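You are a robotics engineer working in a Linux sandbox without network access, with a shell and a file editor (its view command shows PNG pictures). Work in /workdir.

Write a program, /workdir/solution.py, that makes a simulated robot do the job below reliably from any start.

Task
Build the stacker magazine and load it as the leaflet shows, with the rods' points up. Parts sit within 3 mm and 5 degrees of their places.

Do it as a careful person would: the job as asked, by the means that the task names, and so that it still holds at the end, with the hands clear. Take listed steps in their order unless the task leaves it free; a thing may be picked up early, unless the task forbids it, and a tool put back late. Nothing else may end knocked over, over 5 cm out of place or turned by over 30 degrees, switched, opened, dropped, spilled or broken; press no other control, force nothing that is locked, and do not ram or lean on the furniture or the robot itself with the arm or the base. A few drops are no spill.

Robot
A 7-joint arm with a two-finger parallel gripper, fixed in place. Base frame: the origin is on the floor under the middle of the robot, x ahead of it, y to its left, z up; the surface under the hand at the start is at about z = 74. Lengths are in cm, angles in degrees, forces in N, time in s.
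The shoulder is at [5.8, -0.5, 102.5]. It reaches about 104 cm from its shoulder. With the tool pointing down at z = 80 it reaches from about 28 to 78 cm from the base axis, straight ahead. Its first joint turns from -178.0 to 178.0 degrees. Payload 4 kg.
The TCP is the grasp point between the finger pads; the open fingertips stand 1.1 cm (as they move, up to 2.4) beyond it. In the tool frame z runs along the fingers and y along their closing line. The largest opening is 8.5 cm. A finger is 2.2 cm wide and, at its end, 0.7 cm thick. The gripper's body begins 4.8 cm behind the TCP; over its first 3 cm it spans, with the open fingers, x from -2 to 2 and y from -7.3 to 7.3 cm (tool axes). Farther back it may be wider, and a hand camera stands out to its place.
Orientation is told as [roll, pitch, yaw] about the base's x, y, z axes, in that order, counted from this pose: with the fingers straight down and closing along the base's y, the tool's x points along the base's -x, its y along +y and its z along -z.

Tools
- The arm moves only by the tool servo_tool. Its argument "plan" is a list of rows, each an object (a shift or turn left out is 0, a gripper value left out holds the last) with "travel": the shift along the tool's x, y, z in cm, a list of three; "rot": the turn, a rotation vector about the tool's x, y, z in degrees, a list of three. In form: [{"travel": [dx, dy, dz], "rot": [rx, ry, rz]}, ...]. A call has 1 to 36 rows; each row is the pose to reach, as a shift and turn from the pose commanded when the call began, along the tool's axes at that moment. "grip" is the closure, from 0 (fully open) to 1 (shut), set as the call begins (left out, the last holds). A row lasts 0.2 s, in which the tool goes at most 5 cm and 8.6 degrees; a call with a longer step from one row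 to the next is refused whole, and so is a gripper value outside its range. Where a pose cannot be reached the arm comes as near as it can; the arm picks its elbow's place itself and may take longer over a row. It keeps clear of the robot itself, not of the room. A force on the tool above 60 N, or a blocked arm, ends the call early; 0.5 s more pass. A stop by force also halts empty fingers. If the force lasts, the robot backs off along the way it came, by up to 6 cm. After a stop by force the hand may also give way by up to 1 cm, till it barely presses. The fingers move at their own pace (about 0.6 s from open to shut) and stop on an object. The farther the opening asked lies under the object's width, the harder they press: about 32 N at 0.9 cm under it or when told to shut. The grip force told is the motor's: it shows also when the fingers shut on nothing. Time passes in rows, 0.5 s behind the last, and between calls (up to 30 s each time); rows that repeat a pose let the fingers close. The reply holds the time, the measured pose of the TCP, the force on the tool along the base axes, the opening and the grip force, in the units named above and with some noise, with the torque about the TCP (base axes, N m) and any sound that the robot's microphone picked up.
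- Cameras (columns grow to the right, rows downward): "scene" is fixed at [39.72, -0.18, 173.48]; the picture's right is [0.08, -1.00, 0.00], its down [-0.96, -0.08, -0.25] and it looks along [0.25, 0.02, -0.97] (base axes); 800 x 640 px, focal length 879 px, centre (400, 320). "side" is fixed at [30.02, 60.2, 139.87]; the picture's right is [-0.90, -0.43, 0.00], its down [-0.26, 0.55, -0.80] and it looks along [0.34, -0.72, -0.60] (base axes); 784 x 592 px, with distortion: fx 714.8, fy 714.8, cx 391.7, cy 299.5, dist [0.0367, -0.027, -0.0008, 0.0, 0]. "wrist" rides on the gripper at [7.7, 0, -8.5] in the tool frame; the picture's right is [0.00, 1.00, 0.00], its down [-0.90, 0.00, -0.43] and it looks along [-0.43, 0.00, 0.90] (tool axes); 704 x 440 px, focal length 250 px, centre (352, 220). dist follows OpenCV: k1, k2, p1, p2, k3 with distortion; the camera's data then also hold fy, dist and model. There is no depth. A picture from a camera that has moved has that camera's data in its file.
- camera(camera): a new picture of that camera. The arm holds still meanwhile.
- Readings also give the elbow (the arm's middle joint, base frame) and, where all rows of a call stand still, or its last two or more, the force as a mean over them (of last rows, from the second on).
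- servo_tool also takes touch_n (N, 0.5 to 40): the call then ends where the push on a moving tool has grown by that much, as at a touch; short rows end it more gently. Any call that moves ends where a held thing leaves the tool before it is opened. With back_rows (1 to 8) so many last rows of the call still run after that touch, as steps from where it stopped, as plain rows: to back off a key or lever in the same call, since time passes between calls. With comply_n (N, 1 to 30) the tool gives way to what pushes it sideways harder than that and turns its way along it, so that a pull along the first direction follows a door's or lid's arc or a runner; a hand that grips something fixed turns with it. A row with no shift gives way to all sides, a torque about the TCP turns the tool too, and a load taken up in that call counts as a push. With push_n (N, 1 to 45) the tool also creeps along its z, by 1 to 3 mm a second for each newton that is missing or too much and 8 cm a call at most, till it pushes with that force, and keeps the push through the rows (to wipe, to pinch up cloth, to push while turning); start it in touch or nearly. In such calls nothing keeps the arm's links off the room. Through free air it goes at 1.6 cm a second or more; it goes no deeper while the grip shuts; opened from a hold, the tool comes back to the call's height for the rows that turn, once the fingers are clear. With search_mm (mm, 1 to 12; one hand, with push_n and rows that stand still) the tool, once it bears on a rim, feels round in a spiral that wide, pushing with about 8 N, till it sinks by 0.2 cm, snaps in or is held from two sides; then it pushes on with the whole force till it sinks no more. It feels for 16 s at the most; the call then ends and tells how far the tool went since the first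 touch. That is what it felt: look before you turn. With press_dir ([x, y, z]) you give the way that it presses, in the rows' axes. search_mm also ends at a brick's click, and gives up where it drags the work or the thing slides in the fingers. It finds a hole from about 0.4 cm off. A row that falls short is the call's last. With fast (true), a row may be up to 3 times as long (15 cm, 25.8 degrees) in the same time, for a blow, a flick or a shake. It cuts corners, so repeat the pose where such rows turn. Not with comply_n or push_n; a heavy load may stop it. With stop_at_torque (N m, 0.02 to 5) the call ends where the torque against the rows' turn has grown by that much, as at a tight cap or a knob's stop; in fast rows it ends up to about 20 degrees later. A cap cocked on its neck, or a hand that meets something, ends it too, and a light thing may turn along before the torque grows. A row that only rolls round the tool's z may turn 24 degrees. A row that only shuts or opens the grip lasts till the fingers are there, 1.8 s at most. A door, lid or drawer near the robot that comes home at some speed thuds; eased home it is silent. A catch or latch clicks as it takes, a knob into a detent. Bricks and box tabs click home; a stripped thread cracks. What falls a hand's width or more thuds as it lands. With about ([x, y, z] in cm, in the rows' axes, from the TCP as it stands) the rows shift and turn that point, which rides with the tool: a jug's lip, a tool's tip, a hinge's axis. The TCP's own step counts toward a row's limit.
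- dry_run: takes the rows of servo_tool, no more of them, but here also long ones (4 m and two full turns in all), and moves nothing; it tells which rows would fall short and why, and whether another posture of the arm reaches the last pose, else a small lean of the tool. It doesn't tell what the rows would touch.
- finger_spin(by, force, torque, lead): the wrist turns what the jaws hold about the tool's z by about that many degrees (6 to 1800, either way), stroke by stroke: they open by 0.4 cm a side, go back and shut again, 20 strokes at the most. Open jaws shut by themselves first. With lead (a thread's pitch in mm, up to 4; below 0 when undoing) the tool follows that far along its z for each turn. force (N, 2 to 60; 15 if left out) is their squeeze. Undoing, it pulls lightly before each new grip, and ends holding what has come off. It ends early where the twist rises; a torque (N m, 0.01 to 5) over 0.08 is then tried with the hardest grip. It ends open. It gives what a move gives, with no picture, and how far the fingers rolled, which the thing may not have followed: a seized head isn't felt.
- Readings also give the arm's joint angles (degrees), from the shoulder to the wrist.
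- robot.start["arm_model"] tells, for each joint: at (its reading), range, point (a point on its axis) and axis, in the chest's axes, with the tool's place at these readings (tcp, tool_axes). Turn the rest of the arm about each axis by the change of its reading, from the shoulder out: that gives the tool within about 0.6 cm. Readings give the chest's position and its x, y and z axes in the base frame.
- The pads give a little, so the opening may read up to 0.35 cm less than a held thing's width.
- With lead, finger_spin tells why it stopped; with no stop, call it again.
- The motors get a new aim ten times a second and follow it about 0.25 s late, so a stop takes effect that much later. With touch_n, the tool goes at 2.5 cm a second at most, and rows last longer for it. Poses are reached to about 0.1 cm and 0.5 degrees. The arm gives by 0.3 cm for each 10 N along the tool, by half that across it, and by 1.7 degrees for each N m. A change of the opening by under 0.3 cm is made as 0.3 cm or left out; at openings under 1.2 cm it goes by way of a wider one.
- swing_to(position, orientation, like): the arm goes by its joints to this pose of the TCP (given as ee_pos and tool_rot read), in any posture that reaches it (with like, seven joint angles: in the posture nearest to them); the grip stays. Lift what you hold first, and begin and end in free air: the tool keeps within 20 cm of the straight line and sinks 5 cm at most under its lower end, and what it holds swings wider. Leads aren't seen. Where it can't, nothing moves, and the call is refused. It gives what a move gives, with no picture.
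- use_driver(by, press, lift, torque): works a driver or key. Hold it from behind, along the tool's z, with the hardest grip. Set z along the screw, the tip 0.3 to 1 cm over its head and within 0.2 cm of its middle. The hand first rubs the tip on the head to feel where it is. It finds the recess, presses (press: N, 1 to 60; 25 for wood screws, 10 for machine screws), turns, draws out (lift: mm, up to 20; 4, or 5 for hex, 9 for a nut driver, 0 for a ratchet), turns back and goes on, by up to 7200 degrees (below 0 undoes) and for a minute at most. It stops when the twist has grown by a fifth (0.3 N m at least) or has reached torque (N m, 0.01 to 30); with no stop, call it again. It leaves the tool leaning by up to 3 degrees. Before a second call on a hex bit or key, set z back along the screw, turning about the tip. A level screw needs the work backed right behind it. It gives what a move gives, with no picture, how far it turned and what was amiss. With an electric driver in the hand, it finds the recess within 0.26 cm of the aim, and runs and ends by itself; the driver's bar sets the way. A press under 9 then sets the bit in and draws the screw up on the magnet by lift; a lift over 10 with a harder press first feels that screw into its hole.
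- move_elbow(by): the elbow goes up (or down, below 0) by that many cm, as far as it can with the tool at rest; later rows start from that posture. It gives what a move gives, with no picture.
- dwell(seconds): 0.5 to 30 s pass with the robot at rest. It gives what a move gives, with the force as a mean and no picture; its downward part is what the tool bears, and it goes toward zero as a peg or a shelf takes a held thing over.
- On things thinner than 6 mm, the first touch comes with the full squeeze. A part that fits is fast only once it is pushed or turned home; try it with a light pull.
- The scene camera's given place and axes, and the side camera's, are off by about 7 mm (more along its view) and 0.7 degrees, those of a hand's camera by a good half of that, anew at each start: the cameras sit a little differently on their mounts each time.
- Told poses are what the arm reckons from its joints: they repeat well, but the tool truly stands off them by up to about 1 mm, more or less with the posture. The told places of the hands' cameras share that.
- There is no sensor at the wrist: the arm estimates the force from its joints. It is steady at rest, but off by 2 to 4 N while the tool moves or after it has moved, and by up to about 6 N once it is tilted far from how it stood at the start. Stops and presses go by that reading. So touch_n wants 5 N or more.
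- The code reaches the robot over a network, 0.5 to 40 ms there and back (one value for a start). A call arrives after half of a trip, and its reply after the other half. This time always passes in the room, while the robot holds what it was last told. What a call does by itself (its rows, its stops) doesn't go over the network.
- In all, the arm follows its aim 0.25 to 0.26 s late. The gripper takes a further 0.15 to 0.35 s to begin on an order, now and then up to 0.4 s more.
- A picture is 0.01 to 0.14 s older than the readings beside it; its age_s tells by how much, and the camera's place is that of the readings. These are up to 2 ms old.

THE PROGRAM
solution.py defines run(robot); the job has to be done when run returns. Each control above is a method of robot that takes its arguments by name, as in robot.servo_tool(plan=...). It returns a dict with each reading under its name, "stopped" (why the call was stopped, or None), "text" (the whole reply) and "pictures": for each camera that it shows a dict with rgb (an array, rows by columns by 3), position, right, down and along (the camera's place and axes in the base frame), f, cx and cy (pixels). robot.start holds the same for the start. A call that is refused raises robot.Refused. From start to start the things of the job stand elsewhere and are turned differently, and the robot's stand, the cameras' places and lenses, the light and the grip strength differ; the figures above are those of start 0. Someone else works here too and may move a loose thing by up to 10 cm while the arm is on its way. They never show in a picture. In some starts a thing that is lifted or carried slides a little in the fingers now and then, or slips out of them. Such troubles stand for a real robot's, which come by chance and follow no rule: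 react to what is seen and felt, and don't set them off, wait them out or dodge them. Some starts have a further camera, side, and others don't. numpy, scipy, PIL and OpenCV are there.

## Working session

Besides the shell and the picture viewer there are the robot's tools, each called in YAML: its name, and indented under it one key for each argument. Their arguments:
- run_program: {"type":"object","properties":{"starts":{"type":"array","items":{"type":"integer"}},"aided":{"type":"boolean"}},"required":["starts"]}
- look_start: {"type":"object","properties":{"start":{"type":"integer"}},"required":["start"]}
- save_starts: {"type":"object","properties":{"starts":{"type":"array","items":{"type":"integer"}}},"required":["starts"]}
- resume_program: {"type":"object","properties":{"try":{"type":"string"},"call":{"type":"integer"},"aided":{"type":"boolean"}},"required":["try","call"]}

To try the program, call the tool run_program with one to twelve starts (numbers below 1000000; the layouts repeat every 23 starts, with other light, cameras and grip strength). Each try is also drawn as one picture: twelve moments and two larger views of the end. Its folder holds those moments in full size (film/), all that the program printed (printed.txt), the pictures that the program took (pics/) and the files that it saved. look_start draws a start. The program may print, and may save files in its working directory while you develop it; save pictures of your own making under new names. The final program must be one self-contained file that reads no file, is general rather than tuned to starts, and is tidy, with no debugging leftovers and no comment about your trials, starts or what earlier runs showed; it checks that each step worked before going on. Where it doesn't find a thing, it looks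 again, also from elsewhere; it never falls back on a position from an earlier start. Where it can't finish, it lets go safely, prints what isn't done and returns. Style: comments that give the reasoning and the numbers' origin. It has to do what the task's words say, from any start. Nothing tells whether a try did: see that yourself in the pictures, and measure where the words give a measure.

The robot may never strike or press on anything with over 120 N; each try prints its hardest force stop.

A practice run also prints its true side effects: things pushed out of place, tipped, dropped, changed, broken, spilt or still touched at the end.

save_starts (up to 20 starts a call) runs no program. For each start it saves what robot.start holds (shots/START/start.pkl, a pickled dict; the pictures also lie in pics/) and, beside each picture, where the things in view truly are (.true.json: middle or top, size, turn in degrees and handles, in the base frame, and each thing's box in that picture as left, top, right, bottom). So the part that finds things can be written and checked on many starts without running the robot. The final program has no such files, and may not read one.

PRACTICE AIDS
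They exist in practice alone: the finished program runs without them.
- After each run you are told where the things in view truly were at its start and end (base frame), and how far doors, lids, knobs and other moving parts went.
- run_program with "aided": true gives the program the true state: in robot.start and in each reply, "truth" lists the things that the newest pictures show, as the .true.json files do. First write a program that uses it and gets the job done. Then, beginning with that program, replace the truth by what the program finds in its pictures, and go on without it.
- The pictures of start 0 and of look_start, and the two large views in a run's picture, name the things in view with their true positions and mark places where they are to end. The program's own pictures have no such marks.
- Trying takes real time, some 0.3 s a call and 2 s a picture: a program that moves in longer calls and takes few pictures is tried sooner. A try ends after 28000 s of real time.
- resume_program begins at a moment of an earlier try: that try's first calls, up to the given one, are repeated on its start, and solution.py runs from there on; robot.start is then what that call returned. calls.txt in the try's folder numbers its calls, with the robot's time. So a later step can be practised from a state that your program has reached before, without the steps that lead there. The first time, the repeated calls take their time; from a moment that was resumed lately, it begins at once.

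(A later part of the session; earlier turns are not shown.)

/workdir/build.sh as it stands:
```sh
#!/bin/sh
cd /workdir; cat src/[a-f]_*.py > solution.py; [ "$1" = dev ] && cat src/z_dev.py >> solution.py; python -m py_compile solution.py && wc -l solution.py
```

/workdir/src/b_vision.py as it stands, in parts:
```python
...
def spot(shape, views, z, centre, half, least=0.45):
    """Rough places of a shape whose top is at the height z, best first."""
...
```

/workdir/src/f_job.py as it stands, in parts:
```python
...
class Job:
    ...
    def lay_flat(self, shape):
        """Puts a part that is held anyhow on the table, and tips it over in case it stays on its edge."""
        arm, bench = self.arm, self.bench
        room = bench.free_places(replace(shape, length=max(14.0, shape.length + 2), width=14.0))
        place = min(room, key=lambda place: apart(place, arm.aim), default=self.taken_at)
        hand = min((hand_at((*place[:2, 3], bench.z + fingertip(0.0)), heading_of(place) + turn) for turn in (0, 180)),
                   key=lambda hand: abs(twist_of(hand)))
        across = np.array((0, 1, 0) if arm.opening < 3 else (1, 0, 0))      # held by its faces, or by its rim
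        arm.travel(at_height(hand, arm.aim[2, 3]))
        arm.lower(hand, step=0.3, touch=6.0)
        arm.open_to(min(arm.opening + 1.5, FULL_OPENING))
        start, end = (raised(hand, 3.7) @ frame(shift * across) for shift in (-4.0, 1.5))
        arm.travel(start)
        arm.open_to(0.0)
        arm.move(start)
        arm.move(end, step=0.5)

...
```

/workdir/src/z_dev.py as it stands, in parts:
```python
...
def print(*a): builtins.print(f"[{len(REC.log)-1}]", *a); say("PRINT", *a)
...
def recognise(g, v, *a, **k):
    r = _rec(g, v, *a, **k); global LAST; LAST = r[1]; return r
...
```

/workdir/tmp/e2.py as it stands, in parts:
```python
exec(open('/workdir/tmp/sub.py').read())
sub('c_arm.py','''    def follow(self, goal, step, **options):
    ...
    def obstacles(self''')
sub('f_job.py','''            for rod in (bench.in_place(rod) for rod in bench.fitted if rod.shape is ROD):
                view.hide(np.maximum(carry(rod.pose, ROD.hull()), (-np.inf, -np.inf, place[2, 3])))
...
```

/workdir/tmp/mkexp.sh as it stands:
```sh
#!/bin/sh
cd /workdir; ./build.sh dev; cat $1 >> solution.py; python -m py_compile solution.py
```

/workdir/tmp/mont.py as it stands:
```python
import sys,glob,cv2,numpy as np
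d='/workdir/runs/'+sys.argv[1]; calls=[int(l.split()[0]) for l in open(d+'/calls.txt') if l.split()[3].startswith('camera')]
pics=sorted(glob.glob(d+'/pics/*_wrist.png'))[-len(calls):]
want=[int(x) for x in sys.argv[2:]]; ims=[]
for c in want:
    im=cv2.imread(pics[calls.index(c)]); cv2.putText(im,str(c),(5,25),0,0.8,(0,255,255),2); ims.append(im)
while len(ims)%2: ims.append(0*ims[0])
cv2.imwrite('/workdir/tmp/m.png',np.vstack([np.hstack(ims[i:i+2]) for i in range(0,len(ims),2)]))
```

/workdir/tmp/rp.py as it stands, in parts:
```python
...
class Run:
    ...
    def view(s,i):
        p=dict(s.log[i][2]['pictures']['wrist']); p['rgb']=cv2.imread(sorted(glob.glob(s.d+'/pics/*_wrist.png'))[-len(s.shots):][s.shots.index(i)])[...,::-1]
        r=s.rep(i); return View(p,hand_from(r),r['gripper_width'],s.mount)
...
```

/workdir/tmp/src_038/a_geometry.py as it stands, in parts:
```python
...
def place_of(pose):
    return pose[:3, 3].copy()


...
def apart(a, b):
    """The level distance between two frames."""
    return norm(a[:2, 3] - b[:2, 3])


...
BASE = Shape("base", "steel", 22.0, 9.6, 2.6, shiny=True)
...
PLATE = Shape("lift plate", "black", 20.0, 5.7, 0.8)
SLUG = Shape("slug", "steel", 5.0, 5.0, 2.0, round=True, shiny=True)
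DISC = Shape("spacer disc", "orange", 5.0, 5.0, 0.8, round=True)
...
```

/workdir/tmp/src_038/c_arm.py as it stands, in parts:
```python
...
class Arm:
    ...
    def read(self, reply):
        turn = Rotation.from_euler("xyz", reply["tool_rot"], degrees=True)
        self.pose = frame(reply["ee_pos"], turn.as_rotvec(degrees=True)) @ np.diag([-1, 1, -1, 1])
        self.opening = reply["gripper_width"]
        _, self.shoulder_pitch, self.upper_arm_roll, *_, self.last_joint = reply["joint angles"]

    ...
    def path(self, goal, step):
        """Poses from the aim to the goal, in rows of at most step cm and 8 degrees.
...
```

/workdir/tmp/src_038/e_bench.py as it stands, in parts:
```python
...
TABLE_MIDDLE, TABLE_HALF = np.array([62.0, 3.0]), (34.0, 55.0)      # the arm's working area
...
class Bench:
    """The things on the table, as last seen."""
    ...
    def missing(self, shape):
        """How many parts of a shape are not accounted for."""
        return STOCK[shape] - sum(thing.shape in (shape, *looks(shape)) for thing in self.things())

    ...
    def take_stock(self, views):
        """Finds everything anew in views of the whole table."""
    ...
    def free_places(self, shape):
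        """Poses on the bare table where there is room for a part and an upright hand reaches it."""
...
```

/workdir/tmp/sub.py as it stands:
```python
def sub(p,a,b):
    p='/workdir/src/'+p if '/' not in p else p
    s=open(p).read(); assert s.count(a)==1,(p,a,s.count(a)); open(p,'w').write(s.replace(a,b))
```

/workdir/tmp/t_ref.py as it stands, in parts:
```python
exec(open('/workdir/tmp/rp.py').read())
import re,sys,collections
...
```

```bash
cd /workdir && for s in 2004 3010 2991 2995 3006 3002; do echo == $s; sed -n '/INJ/,$p' runs/039_start$s/log.txt | grep -E "STATE|choose|nudge|clear_pocket|PRINT|set_aside|STOP|False sup" | cut -c1-150 ; done; python - <<'E'
import pickle
L=pickle.load(open('/workdir/runs/039_start2004/calls.pkl','rb')); last=None
for i,l in enumerate(L):
    for t in l[2].get('truth') or []:
        if t['name']=='plate rest' and (t['centre'],t['yaw'])!=last: last=(t['centre'],t['yaw']); print(i,last,t['tilt'])
E
```

```text
== 2004
[161  300] STATE [('plate', [73.2, 6.5, 83.7], -91.0, 24)]
[162  302] PRINT the lift plate slipped out of the fingers; looking again
[180  339] choose  -> lift plate@[73.44  6.49 84.06]h-90l24.7 
[194  361] nudge lift plate@[67.85  6.54 86.42]h-91l23.6 -> None 
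[211  388] STATE [('plate', [73.2, 7.2, 83.8], -91.0, 180)]
[212  389] PRINT the lift plate slipped out of the fingers; looking again
[230  427] choose  -> lift plate@[73.18  7.2  84.17]h-90l0.0 
[245  447] STATE [('plate', [75.9, 5.7, 83.8], -91.0, 180)]
[246  448] PRINT the lift plate slipped out of the fingers; looking again
[264  486] choose  -> lift plate@[75.93  5.72 84.17]h-91l0.0 
[283  515] PRINT The magazine is built and loaded.
== 3010
[158  291] STATE [('plate', [65.7, 0.7, 83.7], 90.0, 21)]
[159  292] PRINT the lift plate slipped out of the fingers; looking again
[177  330] choose  -> lift plate@[65.66  0.66 83.98]h-90l18.1 
[192  351] STATE [('plate', [62.9, -0.9, 83.8], 90.0, 0)]
[193  352] PRINT the lift plate slipped out of the fingers; looking again
[211  390] choose  -> lift plate@[62.97 -0.92 84.21]h-90l0.0 
[227  415] STATE [('plate', [65.2, 2.2, 79.5], 89.0, 90)]
[228  416] PRINT the lift plate slipped out of the fingers; looking again
[260  481] clear_pocket -2.60 lift plate -> None w0.0
[268  498] clear_pocket 2.60 lift plate -> None w0.0
[285  527] choose  -> lift plate@[53.37 21.62 74.81]h-90l0.0 
[305  566] PRINT The magazine is built and loaded.
== 2991
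[160  300] STATE [('plate', [60.9, 3.8, 83.8], 89.0, 0)]
[161  301] PRINT the lift plate slipped out of the fingers; looking again
[179  339] choose  -> lift plate@[60.97  3.84 83.76]h-91l2.4 
[194  359] STATE [('plate', [60.7, 6.3, 83.8], 90.0, 0)]
[195  360] PRINT the lift plate slipped out of the fingers; looking again
[213  388] choose  -> lift plate@[64.93  7.3  77.07]h-94l7.6 
[216  396] refresh lift plate@[64.93  7.3  77.07]h-94l7.6 -> False sup 0.56 TRUE [60.7, 6.3, 83.8] y90.0 t0
[216  396] PRINT the lift plate is not where it was; looking again
[232  432] choose  -> lift plate@[60.65  6.31 83.77]h-89l1.5 
[247  451] STATE [('plate', [57.8, 3.3, 83.8], 89.0, 0)]
[248  452] PRINT the lift plate slipped out of the fingers; looking again
[266  489] choose  -> lift plate@[57.81  3.26 83.67]h-91l1.4 
[287  528] PRINT The magazine is built and loaded.
== 2995
[158  293] STATE [('plate', [67.6, 14.4, 74.4], -88.0, 180)]
[159  294] PRINT the lift plate slipped out of the fingers; looking again
[177  323] choose  -> lift plate@[67.67 14.44 74.77]h-88l2.1 
[188  367] nudge lift plate@[66.97 29.42 74.79]h-88l0.0 -> None 
[202  388] STATE [('plate', [57.8, 10.6, 83.8], -87.0, 180)]
[203  390] PRINT the lift plate slipped out of the fingers; looking again
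[221  428] choose  -> lift plate@[57.88 10.65 84.19]h-87l0.0 
[236  448] STATE [('plate', [60.2, 6.8, 79.5], -88.0, 90)]
[237  449] PRINT the lift plate slipped out of the fingers; looking again
[271  522] clear_pocket -2.60 lift plate -> None w0.0
[279  540] clear_pocket 2.60 lift plate -> None w0.0
[295  565] choose  -> lift plate@[ 63.27 -28.75  75.36]h-121l3.0 
[312  598] set_aside  -> None 
[312  598] choose  -> lift plate@[60.   34.   74.79]h-90l0.0 
[330  628] PRINT The magazine is built and loaded.
== 3006
[159  289] STATE [('plate', [65.8, 10.5, 83.7], -90.0, 24)]
[160  290] PRINT the lift plate slipped out of the fingers; looking again
[178  327] choose  -> lift plate@[65.62 10.45 83.97]h-90l18.9 
[193  348] STATE [('plate', [56.1, 6.3, 75.2], -84.0, 164)]
[194  349] PRINT the lift plate slipped out of the fingers; looking again
[212  377] choose  -> lift plate@[56.19  6.33 75.57]h-84l15.5 
[222  407] nudge lift plate@[53.17  8.91 76.3 ]h-84l15.5 -> None 
[238  438] set_aside  -> None 
[238  438] choose  -> lift plate@[50.   26.   74.79]h-120l0.0 
[258  468] PRINT The magazine is built and loaded.
== 3002
[159  290] STATE [('plate', [59.5, 3.3, 79.5], -90.0, 90)]
[160  292] PRINT the lift plate slipped out of the fingers; looking again
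[192  358] clear_pocket -2.60 lift plate -> None w0.0
[199  371] clear_pocket 2.60 lift plate -> None w0.0
[215  398] choose  -> lift plate@[68.89 25.77 74.83]h-127l0.0 
[229  418] STATE [('plate', [67.8, 3.8, 75.5], -90.0, 23)]
[230  419] PRINT the lift plate slipped out of the fingers; looking again
[248  448] choose  -> lift plate@[67.1   3.33 77.52]h-89l21.8 
[260  478] nudge lift plate@[71.39  3.87 77.38]h-90l22.7 -> None 
[265  490] nudge lift plate@[69.96  3.82 75.81]h-90l22.4 -> None 
[265  490] PRINT the lift plate is not seen well or can't be reached; looking again
[282  527] choose  -> lift plate@[69.98  3.76 75.78]h-90l22.8 
[292  550] nudge lift plate@[71.21  2.44 76.29]h-90l22.8 -> None 
[303  579] nudge lift plate@[74.98 -1.27 77.29]h-89l20.7 -> None 
[305  584] PRINT the lift plate is not seen well or can't be reached; looking again
[321  608] choose  -> lift plate@[73.5   0.47 75.42]h-87l32.1 
[338  638] STATE [('plate', [67.4, 5.9, 74.4], 89.0, 180)]
[339  639] PRINT the lift plate slipped out of the fingers; looking again
[357  667] choose  -> lift plate@[67.67  5.99 74.34]h-90l3.1 
[369  701] nudge lift plate@[70.21  3.06 74.83]h-91l0.0 -> None 
[388  735] PRINT The magazine is built and loaded.
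16 ([63.9, 4.5, 74.6], -96.0) 0
192 ([54.6, 5.8, 74.6], -125.0) 0
```

```bash
cd /workdir && python - <<'E'
exec(open('tmp/sub.py').read())
sub('f_job.py','''        room = bench.free_places(replace(shape, length=max(14.0, shape.length + 2), width=14.0))
''','''        room = bench.free_places(replace(shape, length=shape.length + 10, width=14.0))    # it may be held off centre
''')
E
cat > tmp/t_room.py <<'E'
exec(open('/workdir/tmp/rp.py').read())
for d in sorted(glob.glob('/workdir/runs/037*')):
    R=Run(os.path.basename(d)); b=Bench(); V=[R.view(i) for i in R.shots[:4]]
    g=spot(BASE,V,76.6,TABLE_MIDDLE,TABLE_HALF)[0]; b.base=recognise([g],V)[0]; b.take_stock(V)
    b.loose=[t for t in b.loose if t.shape is not PLATE]; b.slots=[]
    r=[b.free_places(replace(s,length=s.length+10,width=14.)) for s in (PLATE,SLUG)]
    print(d[-4:],[len(x) for x in r],[place_of(min(x,key=lambda p:apart(p,b.base.pose)))[:2] for x in r if x],[b.missing(s) for s in (SLUG,DISC)],flush=True)
E
python tmp/t_room.py
```

```text
2990 [133, 136] [array([58., 26.]), array([54., 18.])] [0, 0]
2991 [29, 69] [array([46., 32.]), array([72., 20.])] [0, 0]
2992 [119, 188] [array([40., 10.]), array([40., 10.])] [0, 0]
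2995 [8, 28] [array([ 64., -38.]), array([44.,  6.])] [0, 0]
2999 [226, 132] [array([ 70., -22.]), array([44.,  2.])] [0, 0]
3001 [86, 127] [array([64., 38.]), array([66., 28.])] [0, 0]
3002 [18, 83] [array([44.,  4.]), array([44.,  6.])] [0, 0]
3003 [167, 154] [array([44., 10.]), array([44., 10.])] [0, 0]
3006 [31, 78] [array([50., 36.]), array([54., -8.])] [0, 0]
3010 [21, 52] [array([50., 22.]), array([50., 14.])] [0, 0]
3011 [172, 161] [array([70., 26.]), array([66., 18.])] [0, 0]
3012 [41, 101] [array([46., 32.]), array([44., 22.])] [0, 0]
```

```bash
cd /workdir && sh tmp/mkexp.sh tmp/exp_plate.py
```

```text
1751 solution.py
```

run_program:
  starts: [2991,3010,2004,2990,2999,3012]
  aided: true

```text
start 2991: the program ran to its end; ended at 993 s after 484 calls; force stops 0; side effects: none; picture: runs/040_start2991/film.png
truly, at the start (base frame, cm): guide rod middle [59.0, 36.0, 78.9], turned -101.0 degrees; guide rod middle [58.1, 31.5, 78.9], turned -101.0 degrees; guide rod middle [57.2, 27.0, 78.9], turned -101.0 degrees; guide rod middle [63.7, 35.1, 78.9], turned -101.0 degrees; guide rod middle [62.8, 30.6, 78.9], turned -101.0 degrees; guide rod middle [61.9, 26.1, 78.9], turned -101.0 degrees; lift plate middle [72.2, 2.9, 74.4], turned -78.0 degrees; sawn slug middle [42.4, -13.8, 75.0], turned -49.0 degrees; sawn slug middle [41.6, -25.6, 75.0], turned 93.0 degrees; spacer disc middle [60.9, -18.7, 75.6], turned -101.0 degrees; sawn slug middle [51.5, -15.3, 75.0], turned 45.0 degrees; sawn slug middle [72.8, -18.6, 75.0], turned 24.0 degrees; spacer disc middle [59.3, -27.0, 75.6], turned -101.0 degrees; plate rest middle [47.5, 5.0, 74.6], turned -90.0 degrees; magazine base middle [59.5, 5.0, 75.3], turned -90.0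 degrees; pad rest middle [60.1, -22.8, 74.6], turned -101.0 degrees
truly, at the end (base frame, cm): guide rod middle [57.7, 10.2, 79.1], turned -119.0 degrees; guide rod middle [61.3, 5.0, 79.1], turned -90.0 degrees; guide rod middle [61.3, 10.2, 79.1], turned -122.0 degrees; guide rod middle [57.7, -0.2, 79.1], turned -134.0 degrees; guide rod middle [57.7, 5.0, 79.1], turned -149.0 degrees; guide rod middle [61.3, -0.2, 79.1], turned 166.0 degrees; lift plate middle [51.7, 5.8, 74.4], turned 89.0 degrees; sawn slug middle [42.4, -13.8, 75.0], turned -49.0 degrees; sawn slug middle [41.6, -25.6, 75.0], turned 93.0 degrees; spacer disc middle [60.9, -18.7, 75.6], turned -101.0 degrees; sawn slug middle [51.5, -15.3, 75.0], turned 45.0 degrees; sawn slug middle [72.8, -18.6, 75.0], turned 24.0 degrees; spacer disc middle [59.3, -27.0, 75.6], turned -101.0 degrees; magazine base middle [59.5, 5.0, 75.3], turned -90.0 degrees; plate rest middle [44.9, 6.1, 74.6], turned -89.0 degrees; rod block middle [60.4, 31.0, 75.5], turned -101.0 degrees
[162] the lift plate slipped out of the fingers; looking again
[203] the lift plate is not seen well or can't be reached; looking again
[238] the lift plate slipped out of the fingers; looking again
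[279] the lift plate slipped out of the fingers; looking again
[306] the lift plate is not seen well or can't be reached; looking again
[331] the lift plate is not seen well or can't be reached; looking again
[356] the lift plate is not seen well or can't be reached; looking again
[382] the lift plate is not seen well or can't be reached; looking again
[407] the lift plate is not seen well or can't be reached; looking again
[432] the lift plate is not seen well or can't be reached; looking again
[458] the lift plate is not seen well or can't be reached; looking again
[483] the lift plate is not seen well or can't be reached; looking again
[483] Stopped: a lift plate could not be fitted. Not fitted: lift plate.

start 3010: the program ran to its end; ended at 626 s after 331 calls; force stops 0; side effects: none; picture: runs/040_start3010/film.png
truly, at the start (base frame, cm): guide rod middle [61.8, 28.7, 78.9], turned -91.0 degrees; guide rod middle [61.7, 24.1, 78.9], turned -91.0 degrees; guide rod middle [61.6, 19.5, 78.9], turned -91.0 degrees; guide rod middle [66.6, 28.7, 78.9], turned -91.0 degrees; guide rod middle [66.5, 24.1, 78.9], turned -91.0 degrees; guide rod middle [66.4, 19.5, 78.9], turned -91.0 degrees; lift plate middle [50.5, 15.5, 75.1], turned 110.0 degrees; sawn slug middle [62.2, -26.1, 75.0], turned -109.0 degrees; sawn slug middle [54.9, -35.1, 75.0], turned -110.0 degrees; spacer disc middle [69.8, -22.7, 75.6], turned -82.0 degrees; sawn slug middle [77.4, -8.3, 75.0], turned 138.0 degrees; sawn slug middle [80.9, -17.2, 75.0], turned 58.0 degrees; spacer disc middle [71.0, -31.1, 75.6], turned -82.0 degrees; plate rest middle [52.5, 0.0, 74.6], turned -90.0 degrees; magazine base middle [64.5, 0.0, 75.3], turned -90.0 degrees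; pad rest middle [70.4, -26.9, 74.6], turned -82.0 degrees
truly, at the end (base frame, cm): guide rod middle [66.3, -5.2, 79.1], turned -165.0 degrees; guide rod middle [66.3, 0.0, 79.1], turned -180.0 degrees; guide rod middle [66.3, 5.2, 79.1], turned -125.0 degrees; guide rod middle [62.7, -5.2, 79.1], turned -120.0 degrees; guide rod middle [62.7, 0.0, 79.1], turned -150.0 degrees; guide rod middle [62.7, 5.2, 79.1], turned -149.0 degrees; lift plate middle [64.5, 0.0, 77.0], turned 90.0 degrees; sawn slug middle [62.2, -26.1, 75.0], turned -109.0 degrees; sawn slug middle [54.9, -35.1, 75.0], turned -110.0 degrees; spacer disc middle [69.8, -22.7, 75.6], turned -82.0 degrees; sawn slug middle [77.4, -8.3, 75.0], turned 138.0 degrees; sawn slug middle [80.9, -17.2, 75.0], turned 58.0 degrees; spacer disc middle [71.0, -31.1, 75.6], turned -82.0 degrees; magazine base middle [64.5, 0.0, 75.3], turned -90.0 degrees; plate rest middle [50.2, -0.5, 74.6], turned -81.0 degrees; rod block middle [64.1, 24.1, 75.5], turned -91.0 degrees
[67] the rod is not where it was; looking again
[176] the lift plate slipped out of the fingers; looking again
[222] the fingers don't get round the lift plate; looking again
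[255] the lift plate slipped out of the fingers; looking again
[291] the lift plate slipped out of the fingers; looking again
[330] The magazine is built and loaded.

start 2004: the program ran to its end; ended at 763 s after 308 calls; force stops 0; side effects: none; picture: runs/040_start2004/film.png
truly, at the start (base frame, cm): guide rod middle [56.9, 29.2, 78.9], turned -77.0 degrees; guide rod middle [57.9, 24.7, 78.9], turned -77.0 degrees; guide rod middle [59.0, 20.2, 78.9], turned -77.0 degrees; guide rod middle [61.6, 30.3, 78.9], turned -77.0 degrees; guide rod middle [62.6, 25.8, 78.9], turned -77.0 degrees; guide rod middle [63.7, 21.3, 78.9], turned -77.0 degrees; lift plate middle [63.9, 4.5, 75.6], turned -96.0 degrees; sawn slug middle [53.2, 10.5, 75.0], turned -81.0 degrees; sawn slug middle [65.5, -12.8, 75.0], turned -8.0 degrees; spacer disc middle [77.5, -12.9, 75.6], turned -110.0 degrees; sawn slug middle [87.1, -20.6, 75.0], turned 134.0 degrees; sawn slug middle [65.2, -25.5, 75.0], turned 105.0 degrees; spacer disc middle [74.7, -20.7, 75.6], turned -110.0 degrees; magazine base middle [74.5, 5.0, 75.3], turned -90.0 degrees; pad rest middle [76.1, -16.8, 74.6], turned -110.0 degrees; rod block middle [60.3, 25.2, 75.5], turned -77.0 degrees
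truly, at the end (base frame, cm): guide rod middle [75.6, 0.9, 80.3], turned -74.0 degrees; guide rod middle [76.3, 5.0, 79.1], turned -120.0 degrees; guide rod middle [76.3, 10.2, 79.1], turned -120.0 degrees; guide rod middle [61.6, 30.3, 78.9], turned -77.0 degrees; guide rod middle [62.6, 25.8, 78.9], turned -77.0 degrees; guide rod middle [63.7, 21.3, 78.9], turned -77.0 degrees; lift plate middle [63.9, 4.5, 75.6], turned -96.0 degrees; sawn slug middle [53.2, 10.5, 75.0], turned -81.0 degrees; sawn slug middle [65.5, -12.8, 75.0], turned -8.0 degrees; spacer disc middle [77.5, -12.9, 75.6], turned -110.0 degrees; sawn slug middle [87.1, -20.6, 75.0], turned 134.0 degrees; sawn slug middle [65.2, -25.5, 75.0], turned 105.0 degrees; spacer disc middle [74.7, -20.7, 75.6], turned -110.0 degrees; magazine base middle [74.5, 5.0, 75.3], turned -90.0 degrees; pad rest middle [76.1, -16.8, 74.6], turned -110.0 degrees; rod block middle [60.3, 25.2, 75.5], turned -77.0 degrees
[75] the rod slipped out of the fingers; looking again
[97] the dropped rod is not seen well; looking again
[118] the dropped rod is not seen well; looking again
[139] the dropped rod is not seen well; looking again
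[160] the dropped rod is not seen well; looking again
[181] the dropped rod is not seen well; looking again
[202] the dropped rod is not seen well; looking again
[223] the dropped rod is not seen well; looking again
[244] the dropped rod is not seen well; looking again
[265] the dropped rod is not seen well; looking again
[286] the dropped rod is not seen well; looking again
[307] the dropped rod is not seen well; looking again
[307] Stopped: a rod could not be fitted. Not fitted: rod, rod, rod, rod, lift plate.

start 2990: the program ran to its end; ended at 616 s after 326 calls; force stops 0; side effects: none; picture: runs/040_start2990/film.png
truly, at the start (base frame, cm): guide rod middle [70.4, 25.8, 78.9], turned -93.0 degrees; guide rod middle [70.1, 21.2, 78.9], turned -93.0 degrees; guide rod middle [69.9, 16.6, 78.9], turned -93.0 degrees; guide rod middle [75.2, 25.5, 78.9], turned -93.0 degrees; guide rod middle [74.9, 20.9, 78.9], turned -93.0 degrees; guide rod middle [74.7, 16.3, 78.9], turned -93.0 degrees; lift plate middle [53.6, -17.0, 74.4], turned -176.0 degrees; sawn slug middle [75.6, 5.0, 75.0], turned 140.0 degrees; sawn slug middle [75.6, -6.4, 75.0], turned -113.0 degrees; spacer disc middle [76.8, -13.9, 75.6], turned -94.0 degrees; sawn slug middle [41.9, 1.2, 75.0], turned -76.0 degrees; sawn slug middle [51.5, -27.2, 75.0], turned 27.0 degrees; spacer disc middle [76.1, -22.3, 75.6], turned -94.0 degrees; plate rest middle [52.5, 0.0, 74.6], turned -90.0 degrees; magazine base middle [64.5, 0.0, 75.3], turned -90.0 degrees
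truly, at the end (base frame, cm): guide rod middle [66.3, -5.2, 79.1], turned -105.0 degrees; guide rod middle [66.3, 0.0, 79.1], turned 180.0 degrees; guide rod middle [66.3, 5.2, 79.1], turned -128.0 degrees; guide rod middle [62.7, -5.2, 79.1], turned -107.0 degrees; guide rod middle [62.7, 0.0, 79.1], turned -120.0 degrees; guide rod middle [62.7, 5.2, 79.1], turned -135.0 degrees; lift plate middle [64.5, 0.0, 77.0], turned -90.0 degrees; sawn slug middle [75.6, 5.0, 75.0], turned 140.0 degrees; sawn slug middle [75.6, -6.4, 75.0], turned -113.0 degrees; spacer disc middle [76.8, -13.9, 75.6], turned -94.0 degrees; sawn slug middle [41.9, 1.2, 75.0], turned -76.0 degrees; sawn slug middle [51.5, -27.2, 75.0], turned 27.0 degrees; spacer disc middle [76.1, -22.3, 75.6], turned -94.0 degrees; magazine base middle [64.5, 0.0, 75.3], turned -90.0 degrees; plate rest middle [49.8, 0.6, 74.6], turned -91.0 degrees; pad rest middle [76.4, -18.1, 74.6], turned -94.0 degrees
[162] the lift plate slipped out of the fingers; looking again
[203] the lift plate is not seen well or can't be reached; looking again
[236] the lift plate slipped out of the fingers; looking again
[280] the lift plate slipped out of the fingers; looking again
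[325] The magazine is built and loaded.

start 2999: the program ran to its end; ended at 505 s after 276 calls; force stops 0; side effects: none; picture: runs/040_start2999/film.png
truly, at the start (base frame, cm): guide rod middle [54.5, 40.7, 78.9], turned -72.0 degrees; guide rod middle [55.9, 36.3, 78.9], turned -72.0 degrees; guide rod middle [57.4, 31.9, 78.9], turned -72.0 degrees; guide rod middle [59.1, 42.1, 78.9], turned -72.0 degrees; guide rod middle [60.5, 37.8, 78.9], turned -72.0 degrees; guide rod middle [61.9, 33.4, 78.9], turned -72.0 degrees; lift plate middle [49.2, 11.3, 75.6], turned -89.0 degrees; sawn slug middle [71.4, 13.0, 75.0], turned 77.0 degrees; sawn slug middle [41.0, 13.7, 75.0], turned 110.0 degrees; spacer disc middle [54.8, -6.8, 75.6], turned -100.0 degrees; sawn slug middle [77.0, -10.7, 75.0], turned -34.0 degrees; sawn slug middle [44.2, -11.7, 75.0], turned -77.0 degrees; spacer disc middle [53.4, -15.1, 75.6], turned -100.0 degrees; rod block middle [58.2, 37.0, 75.5], turned -72.0 degrees; plate rest middle [49.2, 11.3, 74.6], turned -89.0 degrees; magazine base middle [59.5, 10.0, 75.3], turned -90.0 degrees
truly, at the end (base frame, cm): guide rod middle [61.3, 4.8, 79.1], turned -60.0 degrees; guide rod middle [61.3, 10.0, 79.1], turned -90.0 degrees; guide rod middle [61.3, 15.2, 79.1], turned -120.0 degrees; guide rod middle [57.7, 4.8, 79.1], turned -104.0 degrees; guide rod middle [57.7, 10.0, 79.1], turned -148.0 degrees; guide rod middle [57.7, 15.2, 79.1], turned -135.0 degrees; lift plate middle [59.5, 10.0, 77.0], turned -90.0 degrees; sawn slug middle [71.4, 13.0, 75.0], turned 77.0 degrees; sawn slug middle [41.0, 13.7, 75.0], turned 110.0 degrees; spacer disc middle [54.8, -6.8, 75.6], turned -100.0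 degrees; sawn slug middle [77.0, -10.7, 75.0], turned -34.0 degrees; sawn slug middle [44.2, -11.7, 75.0], turned -77.0 degrees; spacer disc middle [53.4, -15.1, 75.6], turned -100.0 degrees; magazine base middle [59.5, 10.0, 75.3], turned -90.0 degrees; plate rest middle [49.0, 11.3, 74.6], turned -89.0 degrees; pad rest middle [54.1, -11.0, 74.6], turned -100.0 degrees
[160] the lift plate slipped out of the fingers; looking again
[194] the lift plate slipped out of the fingers; looking again
[227] the lift plate slipped out of the fingers; looking again
[275] The magazine is built and loaded.

start 3012: the program ran to its end; ended at 528 s after 282 calls; force stops 0; side effects: mg plate rest was pushed out of place; picture: runs/040_start3012/film.png
truly, at the start (base frame, cm): guide rod middle [61.8, 36.1, 78.9], turned -118.0 degrees; guide rod middle [59.7, 32.0, 78.9], turned -118.0 degrees; guide rod middle [57.5, 27.9, 78.9], turned -118.0 degrees; guide rod middle [66.0, 33.8, 78.9], turned -118.0 degrees; guide rod middle [63.9, 29.7, 78.9], turned -118.0 degrees; guide rod middle [61.8, 25.7, 78.9], turned -118.0 degrees; lift plate middle [44.0, 4.5, 75.1], turned 123.0 degrees; sawn slug middle [48.5, -11.9, 75.0], turned -43.0 degrees; sawn slug middle [56.5, -16.5, 75.0], turned -92.0 degrees; spacer disc middle [67.6, -11.7, 75.6], turned -87.0 degrees; sawn slug middle [47.4, -20.3, 75.0], turned -94.0 degrees; sawn slug middle [44.2, -28.6, 75.0], turned 152.0 degrees; spacer disc middle [68.0, -20.1, 75.6], turned -87.0 degrees; magazine base middle [59.5, 5.0, 75.3], turned -90.0 degrees; plate rest middle [47.5, 5.0, 74.6], turned -90.0 degrees; pad rest middle [67.8, -15.9, 74.6], turned -87.0 degrees
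truly, at the end (base frame, cm): guide rod middle [57.7, 5.0, 79.1], turned -135.0 degrees; guide rod middle [61.3, -0.2, 79.1], turned 180.0 degrees; guide rod middle [61.3, 10.2, 79.1], turned -120.0 degrees; guide rod middle [57.7, -0.2, 79.1], turned -134.0 degrees; guide rod middle [57.7, 10.2, 79.1], turned -137.0 degrees; guide rod middle [61.3, 5.0, 79.1], turned -105.0 degrees; lift plate middle [59.5, 5.0, 77.0], turned 90.0 degrees; sawn slug middle [48.5, -11.9, 75.0], turned -43.0 degrees; sawn slug middle [56.5, -16.5, 75.0], turned -92.0 degrees; spacer disc middle [67.6, -11.7, 75.6], turned -87.0 degrees; sawn slug middle [47.4, -20.3, 75.0], turned -94.0 degrees; sawn slug middle [44.2, -28.6, 75.0], turned 152.0 degrees; spacer disc middle [68.0, -20.1, 75.6], turned -87.0 degrees; magazine base middle [59.5, 5.0, 75.3], turned -90.0 degrees; plate rest middle [42.0, 5.0, 74.6], turned -103.0 degrees; leaflet middle [85.2, -2.8, 87.3], turned -93.0 degrees
[160] the lift plate slipped out of the fingers; looking again
[193] the lift plate slipped out of the fingers; looking again
[235] the lift plate slipped out of the fingers; looking again
[281] The magazine is built and loaded.
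```

```bash
cd /workdir; echo == 2004; sed -n '/slipped/,$p' runs/040_start2004/log.txt | grep -v look_round | cut -c1-190 | head -24; grep -B8 "slipped" runs/040_start2004/log.txt | cut -c1-170; for s in 2991 3012 2990 3010; do echo == $s; sed -n '/INJ/,$p' runs/040_start$s/log.txt | grep -E "STATE|choose|nudge|clear_pocket|PRINT|set_aside|STOP|False sup" | cut -c1-130 | head -26; done; grep camera runs/040_start2004/calls.txt | awk '$1>70 && $1<120 {printf "%s ", $1}'
```

```text
== 2004
[ 75  139] PRINT the rod slipped out of the fingers; looking again
[ 85  151] NOW [('e rod', [75.6, 0.9, 80.3], -74.0, 18), ('plate', [63.9, 4.5, 75.6], -96.0, 0)]
[ 85  151] take_stock  -> None 3 slots [0, 0, 0, 0](standing rod@[75.48  1.58 83.8 ]h0l0.0)
[ 90  191] feel_height [76.33 -0.15 83.4 ] -> 82.51 
[ 90  191] settle rod@[5.2 1.8 6.8]h0l0.0 -> False 
[ 90  191] choose  -> standing rod@[75.48  1.58 83.8 ]h0l0.0 
[ 97  196] PRINT the dropped rod is not seen well; looking again
[106  207] NOW [('e rod', [75.6, 0.9, 80.3], -74.0, 18), ('plate', [63.9, 4.5, 75.6], -96.0, 0)]
[106  207] take_stock  -> None 3 slots [0, 0, 0, 0](standing rod@[73.98  1.58 85.2 ]h0l0.0)
[111  247] feel_height [76.26 -0.22 83.4 ] -> 82.54 
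[111  247] settle rod@[5.2 1.8 6.8]h0l0.0 -> False 
[111  247] choose  -> standing rod@[73.98  1.58 85.2 ]h0l0.0 
[118  253] PRINT the dropped rod is not seen well; looking again
[127  264] NOW [('e rod', [75.6, 0.9, 80.3], -74.0, 18), ('plate', [63.9, 4.5, 75.6], -96.0, 0)]
[127  264] take_stock  -> None 3 slots [0, 0, 0, 0](standing rod@[74.38  2.08 85.2 ]h0l0.0)
[132  304] feel_height [76.29 -0.23 83.4 ] -> 82.52 
[132  304] settle rod@[5.2 1.8 6.8]h0l0.0 -> False 
[132  304] choose  -> standing rod@[74.38  2.08 85.2 ]h0l0.0 
[139  309] PRINT the dropped rod is not seen well; looking again
[148  320] NOW [('e rod', [75.6, 0.9, 80.3], -74.0, 18), ('plate', [63.9, 4.5, 75.6], -96.0, 0)]
[148  320] take_stock  -> None 3 slots [0, 0, 0, 0](standing rod@[75.48  1.58 83.8 ]h0l0.0)
[153  360] feel_height [76.34 -0.14 83.4 ] -> 82.55 
[153  360] settle rod@[5.2 1.8 6.8]h0l0.0 -> False 
[153  360] choose  -> standing rod@[75.48  1.58 83.8 ]h0l0.0 
[ 56  102] refresh base@[74.52  5.02 76.6 ]h-90l0.0 -> True sup 1.00 TRUE [74.5, 5.0, 75.3] y-90.0 t0
[ 59  114] insert [76.1   4.96 82.33]h15l9.9 -> True [76.11  4.94 82.33]h15l9.7
[ 66  125] feel_height [76.32  5.02 83.4 ] -> 83.34 
[ 66  125] settle rod@[0.  1.8 6.8]h0l0.0 -> True 
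[ 66  125] choose  -> rod@[56.91 29.16 83.2 ]h-77l0.0 
[ 69  129] refresh rod block@[60.31 25.23 77.  ]h-77l0.0 -> True sup 0.92 TRUE [60.3, 25.2, 75.5] y-77.0 t0
[ 73  135] take  -> None w1.2
[ 75  139] STOP stopped in row 10: the held thing left the tool; the commanded pose is now the measured one
[ 75  139] PRINT the rod slipped out of the fingers; looking again
== 2991
[161  302] STATE [('plate', [51.1, 6.9, 75.1], 93.0, 165)]
[162  304] PRINT the lift plate slipped out of the fingers; looking again
[180  333] choose  -> lift plate@[51.16  7.   75.53]h-87l14.3 
[190  362] nudge lift plate@[49.23  6.81 75.89]h-87l15.0 -> None 
[201  395] nudge lift plate@[48.8   8.28 75.72]h-88l15.2 -> None 
[203  401] PRINT the lift plate is not seen well or can't be reached; looking again
[219  424] choose  -> lift plate@[49.15  7.88 75.37]h-88l13.2 
[238  460] STOP stopped in row 5: the held thing left the tool; the commanded pose is now the measured one
[238  460] PRINT the lift plate slipped out of the fingers; looking again
[255  485] choose  -> lift plate@[50.88  5.84 74.67]h-86l0.0 
[265  521] nudge lift plate@[50.17 14.86 74.67]h-86l0.0 -> None 
[278  542] STATE [('plate', [51.7, 5.8, 74.4], 89.0, 180)]
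[279  543] PRINT the lift plate slipped out of the fingers; looking again
[297  571] choose  -> lift plate@[51.7   5.82 74.67]h-90l0.0 
[302  580] nudge lift plate@[51.36  6.09 74.46]h-89l7.7 -> None 
[304  586] nudge lift plate@[51.36  6.1  74.47]h-89l7.9 -> None 
[306  591] nudge lift plate@[51.35  6.06 74.42]h-89l7.5 -> None 
[306  591] PRINT the lift plate is not seen well or can't be reached; looking again
[322  629] choose  -> lift plate@[51.65  5.59 75.99]h-91l6.2 
[327  639] nudge lift plate@[51.34  6.04 74.45]h-89l7.5 -> None 
[329  642] nudge lift plate@[51.34  6.04 74.44]h-89l7.6 -> None 
[331  645] nudge lift plate@[51.36  6.09 74.49]h-89l8.0 -> None 
[331  645] PRINT the lift plate is not seen well or can't be reached; looking again
[347  671] choose  -> lift plate@[51.46  5.78 74.31]h-90l3.9 
[352  678] nudge lift plate@[51.34  6.08 74.44]h-89l7.7 -> None 
[354  684] nudge lift plate@[51.35  6.08 74.49]h-89l7.8 -> None 
== 3012
[159  298] STATE [('plate', [52.2, 5.4, 75.7], -90.0, 151)]
[160  299] PRINT the lift plate slipped out of the fingers; looking again
[178  329] choose  -> lift plate@[52.27  5.4  76.11]h-90l24.5 
[192  354] STATE []
[193  355] PRINT the lift plate slipped out of the fingers; looking again
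[211  384] choose  -> lift plate@[51.11  9.71 74.78]h-92l0.0 
[221  415] nudge lift plate@[51.26 15.75 74.78]h-92l0.0 -> None 
[234  436] STATE [('plate', [50.6, 1.2, 74.4], -88.0, 0)]
[235  437] PRINT the lift plate slipped out of the fingers; looking again
[253  466] choose  -> lift plate@[50.72  1.12 74.81]h-87l0.8 
[263  492] nudge lift plate@[48.67  1.09 74.78]h-87l0.0 -> None 
[281  527] PRINT The magazine is built and loaded.
== 2990
[161  302] STATE [('plate', [55.2, -5.2, 75.3], -77.0, 162)]
[162  303] PRINT the lift plate slipped out of the fingers; looking again
[180  332] choose  -> lift plate@[55.33 -5.25 75.58]h-77l16.3 
[190  357] nudge lift plate@[53.7  -4.16 75.98]h-77l16.3 -> None 
[201  386] nudge lift plate@[52.78 -3.41 76.08]h-79l18.6 -> None 
[203  391] PRINT the lift plate is not seen well or can't be reached; looking again
[219  416] choose  -> lift plate@[53.28 -3.64 75.46]h-79l6.4 
[235  447] STATE [('plate', [56.0, -8.4, 74.4], 105.0, 180)]
[236  448] PRINT the lift plate slipped out of the fingers; looking again
[254  477] choose  -> lift plate@[55.95 -8.35 74.77]h-76l0.8 
[264  505] nudge lift plate@[ 56.97 -12.19  74.73]h-75l0.0 -> None 
[279  532] STATE [('plate', [56.3, -7.9, 74.4], -88.0, 0)]
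[280  533] PRINT the lift plate slipped out of the fingers; looking again
[298  561] choose  -> lift plate@[56.35 -7.91 74.7 ]h-88l0.4 
[308  585] nudge lift plate@[56.39 -9.9  74.73]h-88l0.0 -> None 
[325  614] PRINT The magazine is built and loaded.
== 3010
[175  325] STATE [('plate', [54.3, 4.4, 75.0], 92.0, 167)]
[176  326] PRINT the lift plate slipped out of the fingers; looking again
[194  355] choose  -> lift plate@[54.45  4.32 75.33]h-88l12.4 
[204  380] nudge lift plate@[54.34  6.38 75.33]h-88l12.4 -> None 
[215  414] nudge lift plate@[54.36  6.55 74.79]h-89l0.0 -> None 
[222  428] PRINT the fingers don't get round the lift plate; looking again
[240  457] choose  -> lift plate@[54.47  6.38 74.72]h-88l0.4 
[254  478] STATE [('plate', [64.1, 4.2, 83.8], 93.0, 180)]
[255  479] PRINT the lift plate slipped out of the fingers; looking again
[273  516] choose  -> lift plate@[64.13  4.22 84.19]h-87l0.0 
[290  545] STATE [('plate', [63.7, -4.3, 83.8], -85.0, 180)]
[291  546] PRINT the lift plate slipped out of the fingers; looking again
[309  585] choose  -> lift plate@[63.68 -4.29 84.19]h-85l0.0 
[330  624] PRINT The magazine is built and loaded.
79 81 83 85 93 95 97 100 102 104 106 114 116 118 
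```

```bash
cd /workdir && python tmp/mont.py 040_start2004 93 95 97 83 && grep camera runs/040_start2991/calls.txt | awk '$1>295 && $1<310 {printf "%s ", $1}'; cp tmp/m.png tmp/m1.png; python tmp/mont.py 040_start2991 300 302
```

```text
297 300 302 304 306 309 
```

View /workdir/tmp/m1.png

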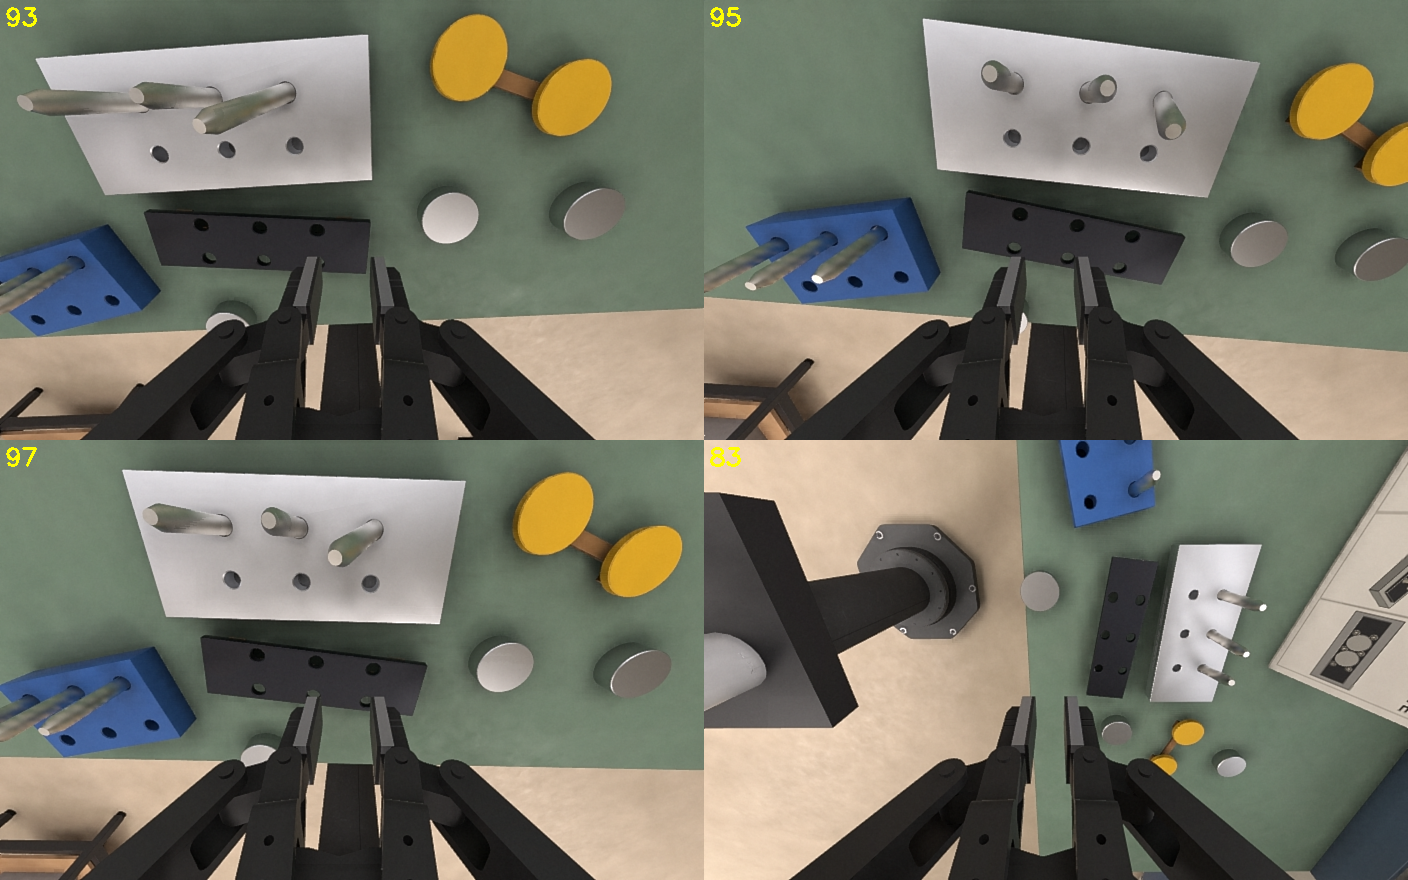

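View /workdir/tmp/m.png

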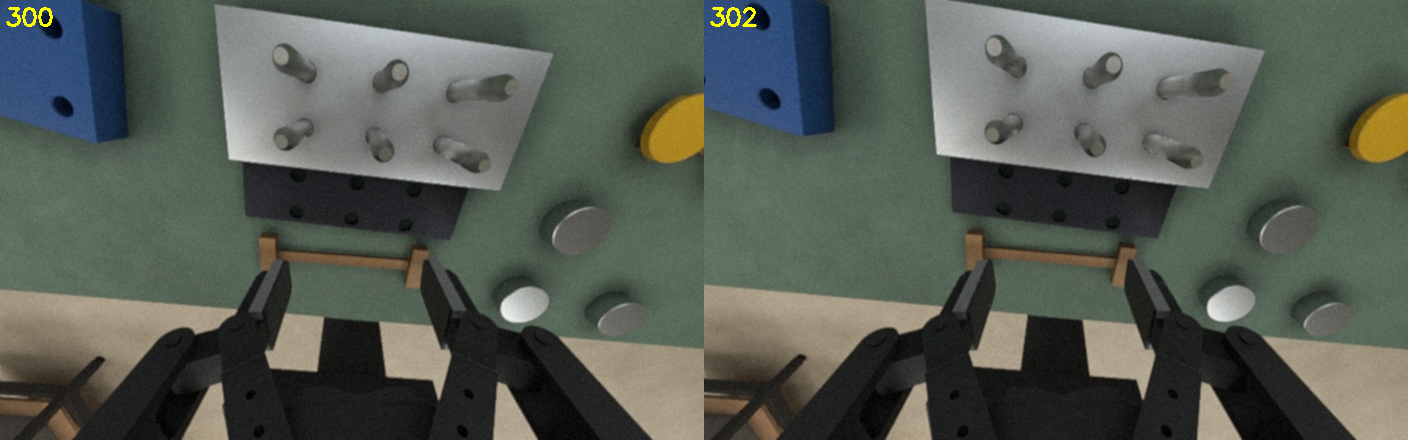

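```bash
cd /workdir && cat > tmp/track.py <<'E'
import pickle,sys
for r in sys.argv[2:]:
    L=pickle.load(open(f'/workdir/runs/{r}/calls.pkl','rb')); last=None; out=[]
    for i,l in enumerate(L):
        for t in l[2].get('truth') or []:
            if t['name']==sys.argv[1] and (t['centre'],t['yaw'])!=last: last=(t['centre'],t['yaw']); out.append(f"{i}:{t['centre'][:2]}y{t['yaw']:.0f}")
    print(r,' '.join(out))
E
python tmp/track.py "plate rest" 040_start3012 040_start2991 040_start2990 040_start3010 039_start3006; grep -c "standing rod" runs/*/log.txt | grep -v ":0"; cat tmp/exp_rods.py tmp/exp_slide.py | head -60
```

```text
040_start3012 0:[47.5, 5.0]y-90 157:[45.6, 4.9]y-82 232:[42.2, 4.9]y-105 261:[42.0, 5.0]y-103
040_start2991 0:[47.5, 5.0]y-90 159:[47.1, 5.1]y-87 188:[46.2, 5.1]y-88 189:[46.1, 5.1]y-88 199:[45.0, 6.0]y-88 236:[44.9, 6.1]y-89
040_start2990 0:[52.5, 0.0]y-90 159:[52.2, 0.0]y-90 188:[51.6, 0.2]y-91 199:[50.9, 0.6]y-91 233:[49.8, 0.6]y-91
040_start3010 0:[52.5, 0.0]y-90 173:[50.3, -0.3]y-81 202:[50.2, -0.3]y-80 248:[50.2, -0.5]y-81
039_start3006 0:[52.5, 10.0]y-90 220:[51.2, 11.1]y-90
runs/018_start10/log.txt:17
runs/018_start3/log.txt:18
runs/019_start18/log.txt:6
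runs/019_start3/log.txt:4
runs/040_start2004/log.txt:22

LAST_STEP = 6
def plan_drops(rng):
    d = [0] * 8
    for k in rng.choice(8, 2, replace=False): d[k] = 1
    return {"rod": d}
ATTEMPTS = 6

LAST_STEP = 6
SCRIPT = [("slide", 2.4, 0.0), ("slide", 1.7, 0.0), ("stand", "base"), ("slide", 0.0, 0.25), ("stand", "table")]
_take = Job.take
def take(job, part):
    what = SCRIPT.pop(0) if SCRIPT and not [t for t in job.bench.loose if "rod" in t.shape.name] else None
    arm, bench = job.arm, job.bench
    if what and what[0] == "slide":
        old = HANDLING[ROD]; HANDLING[ROD] = replace(old, depths=(3.8 - what[1],))
        try: _take(job, part)
        finally: HANDLING[ROD] = old
        a = RNG.uniform(0, 6.28)
        arm.held.pose = arm.held.pose @ frame((what[2] * np.cos(a), what[2] * np.sin(a), what[1]))
        say("INJ", what)
        return
    _take(job, part)
    if what:
        if what[1] == "table":
            places = sorted(bench.free_places(SLUG), key=lambda p: apart(p, bench.base.pose) + apart(p, bench.rack.pose))
            places = [raised(p, 6.6) for p in places]
        else: places = [bench.base.pose @ frame((x, 0.5, 8.6)) for x in (-9, 9)]
        for p in places:
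            cost, hand = job.best_seat(arm.held, p, bench.obstacles())
            if cost < np.inf: break
        arm.travel(raised(hand, 5)); job.sink(hand); arm.open_to(2.6); arm.move(raised(arm.aim, 8), 2.0)
        say("INJ", what, place_of(p))
        raise Mishap("stood")
Job.take = take
```

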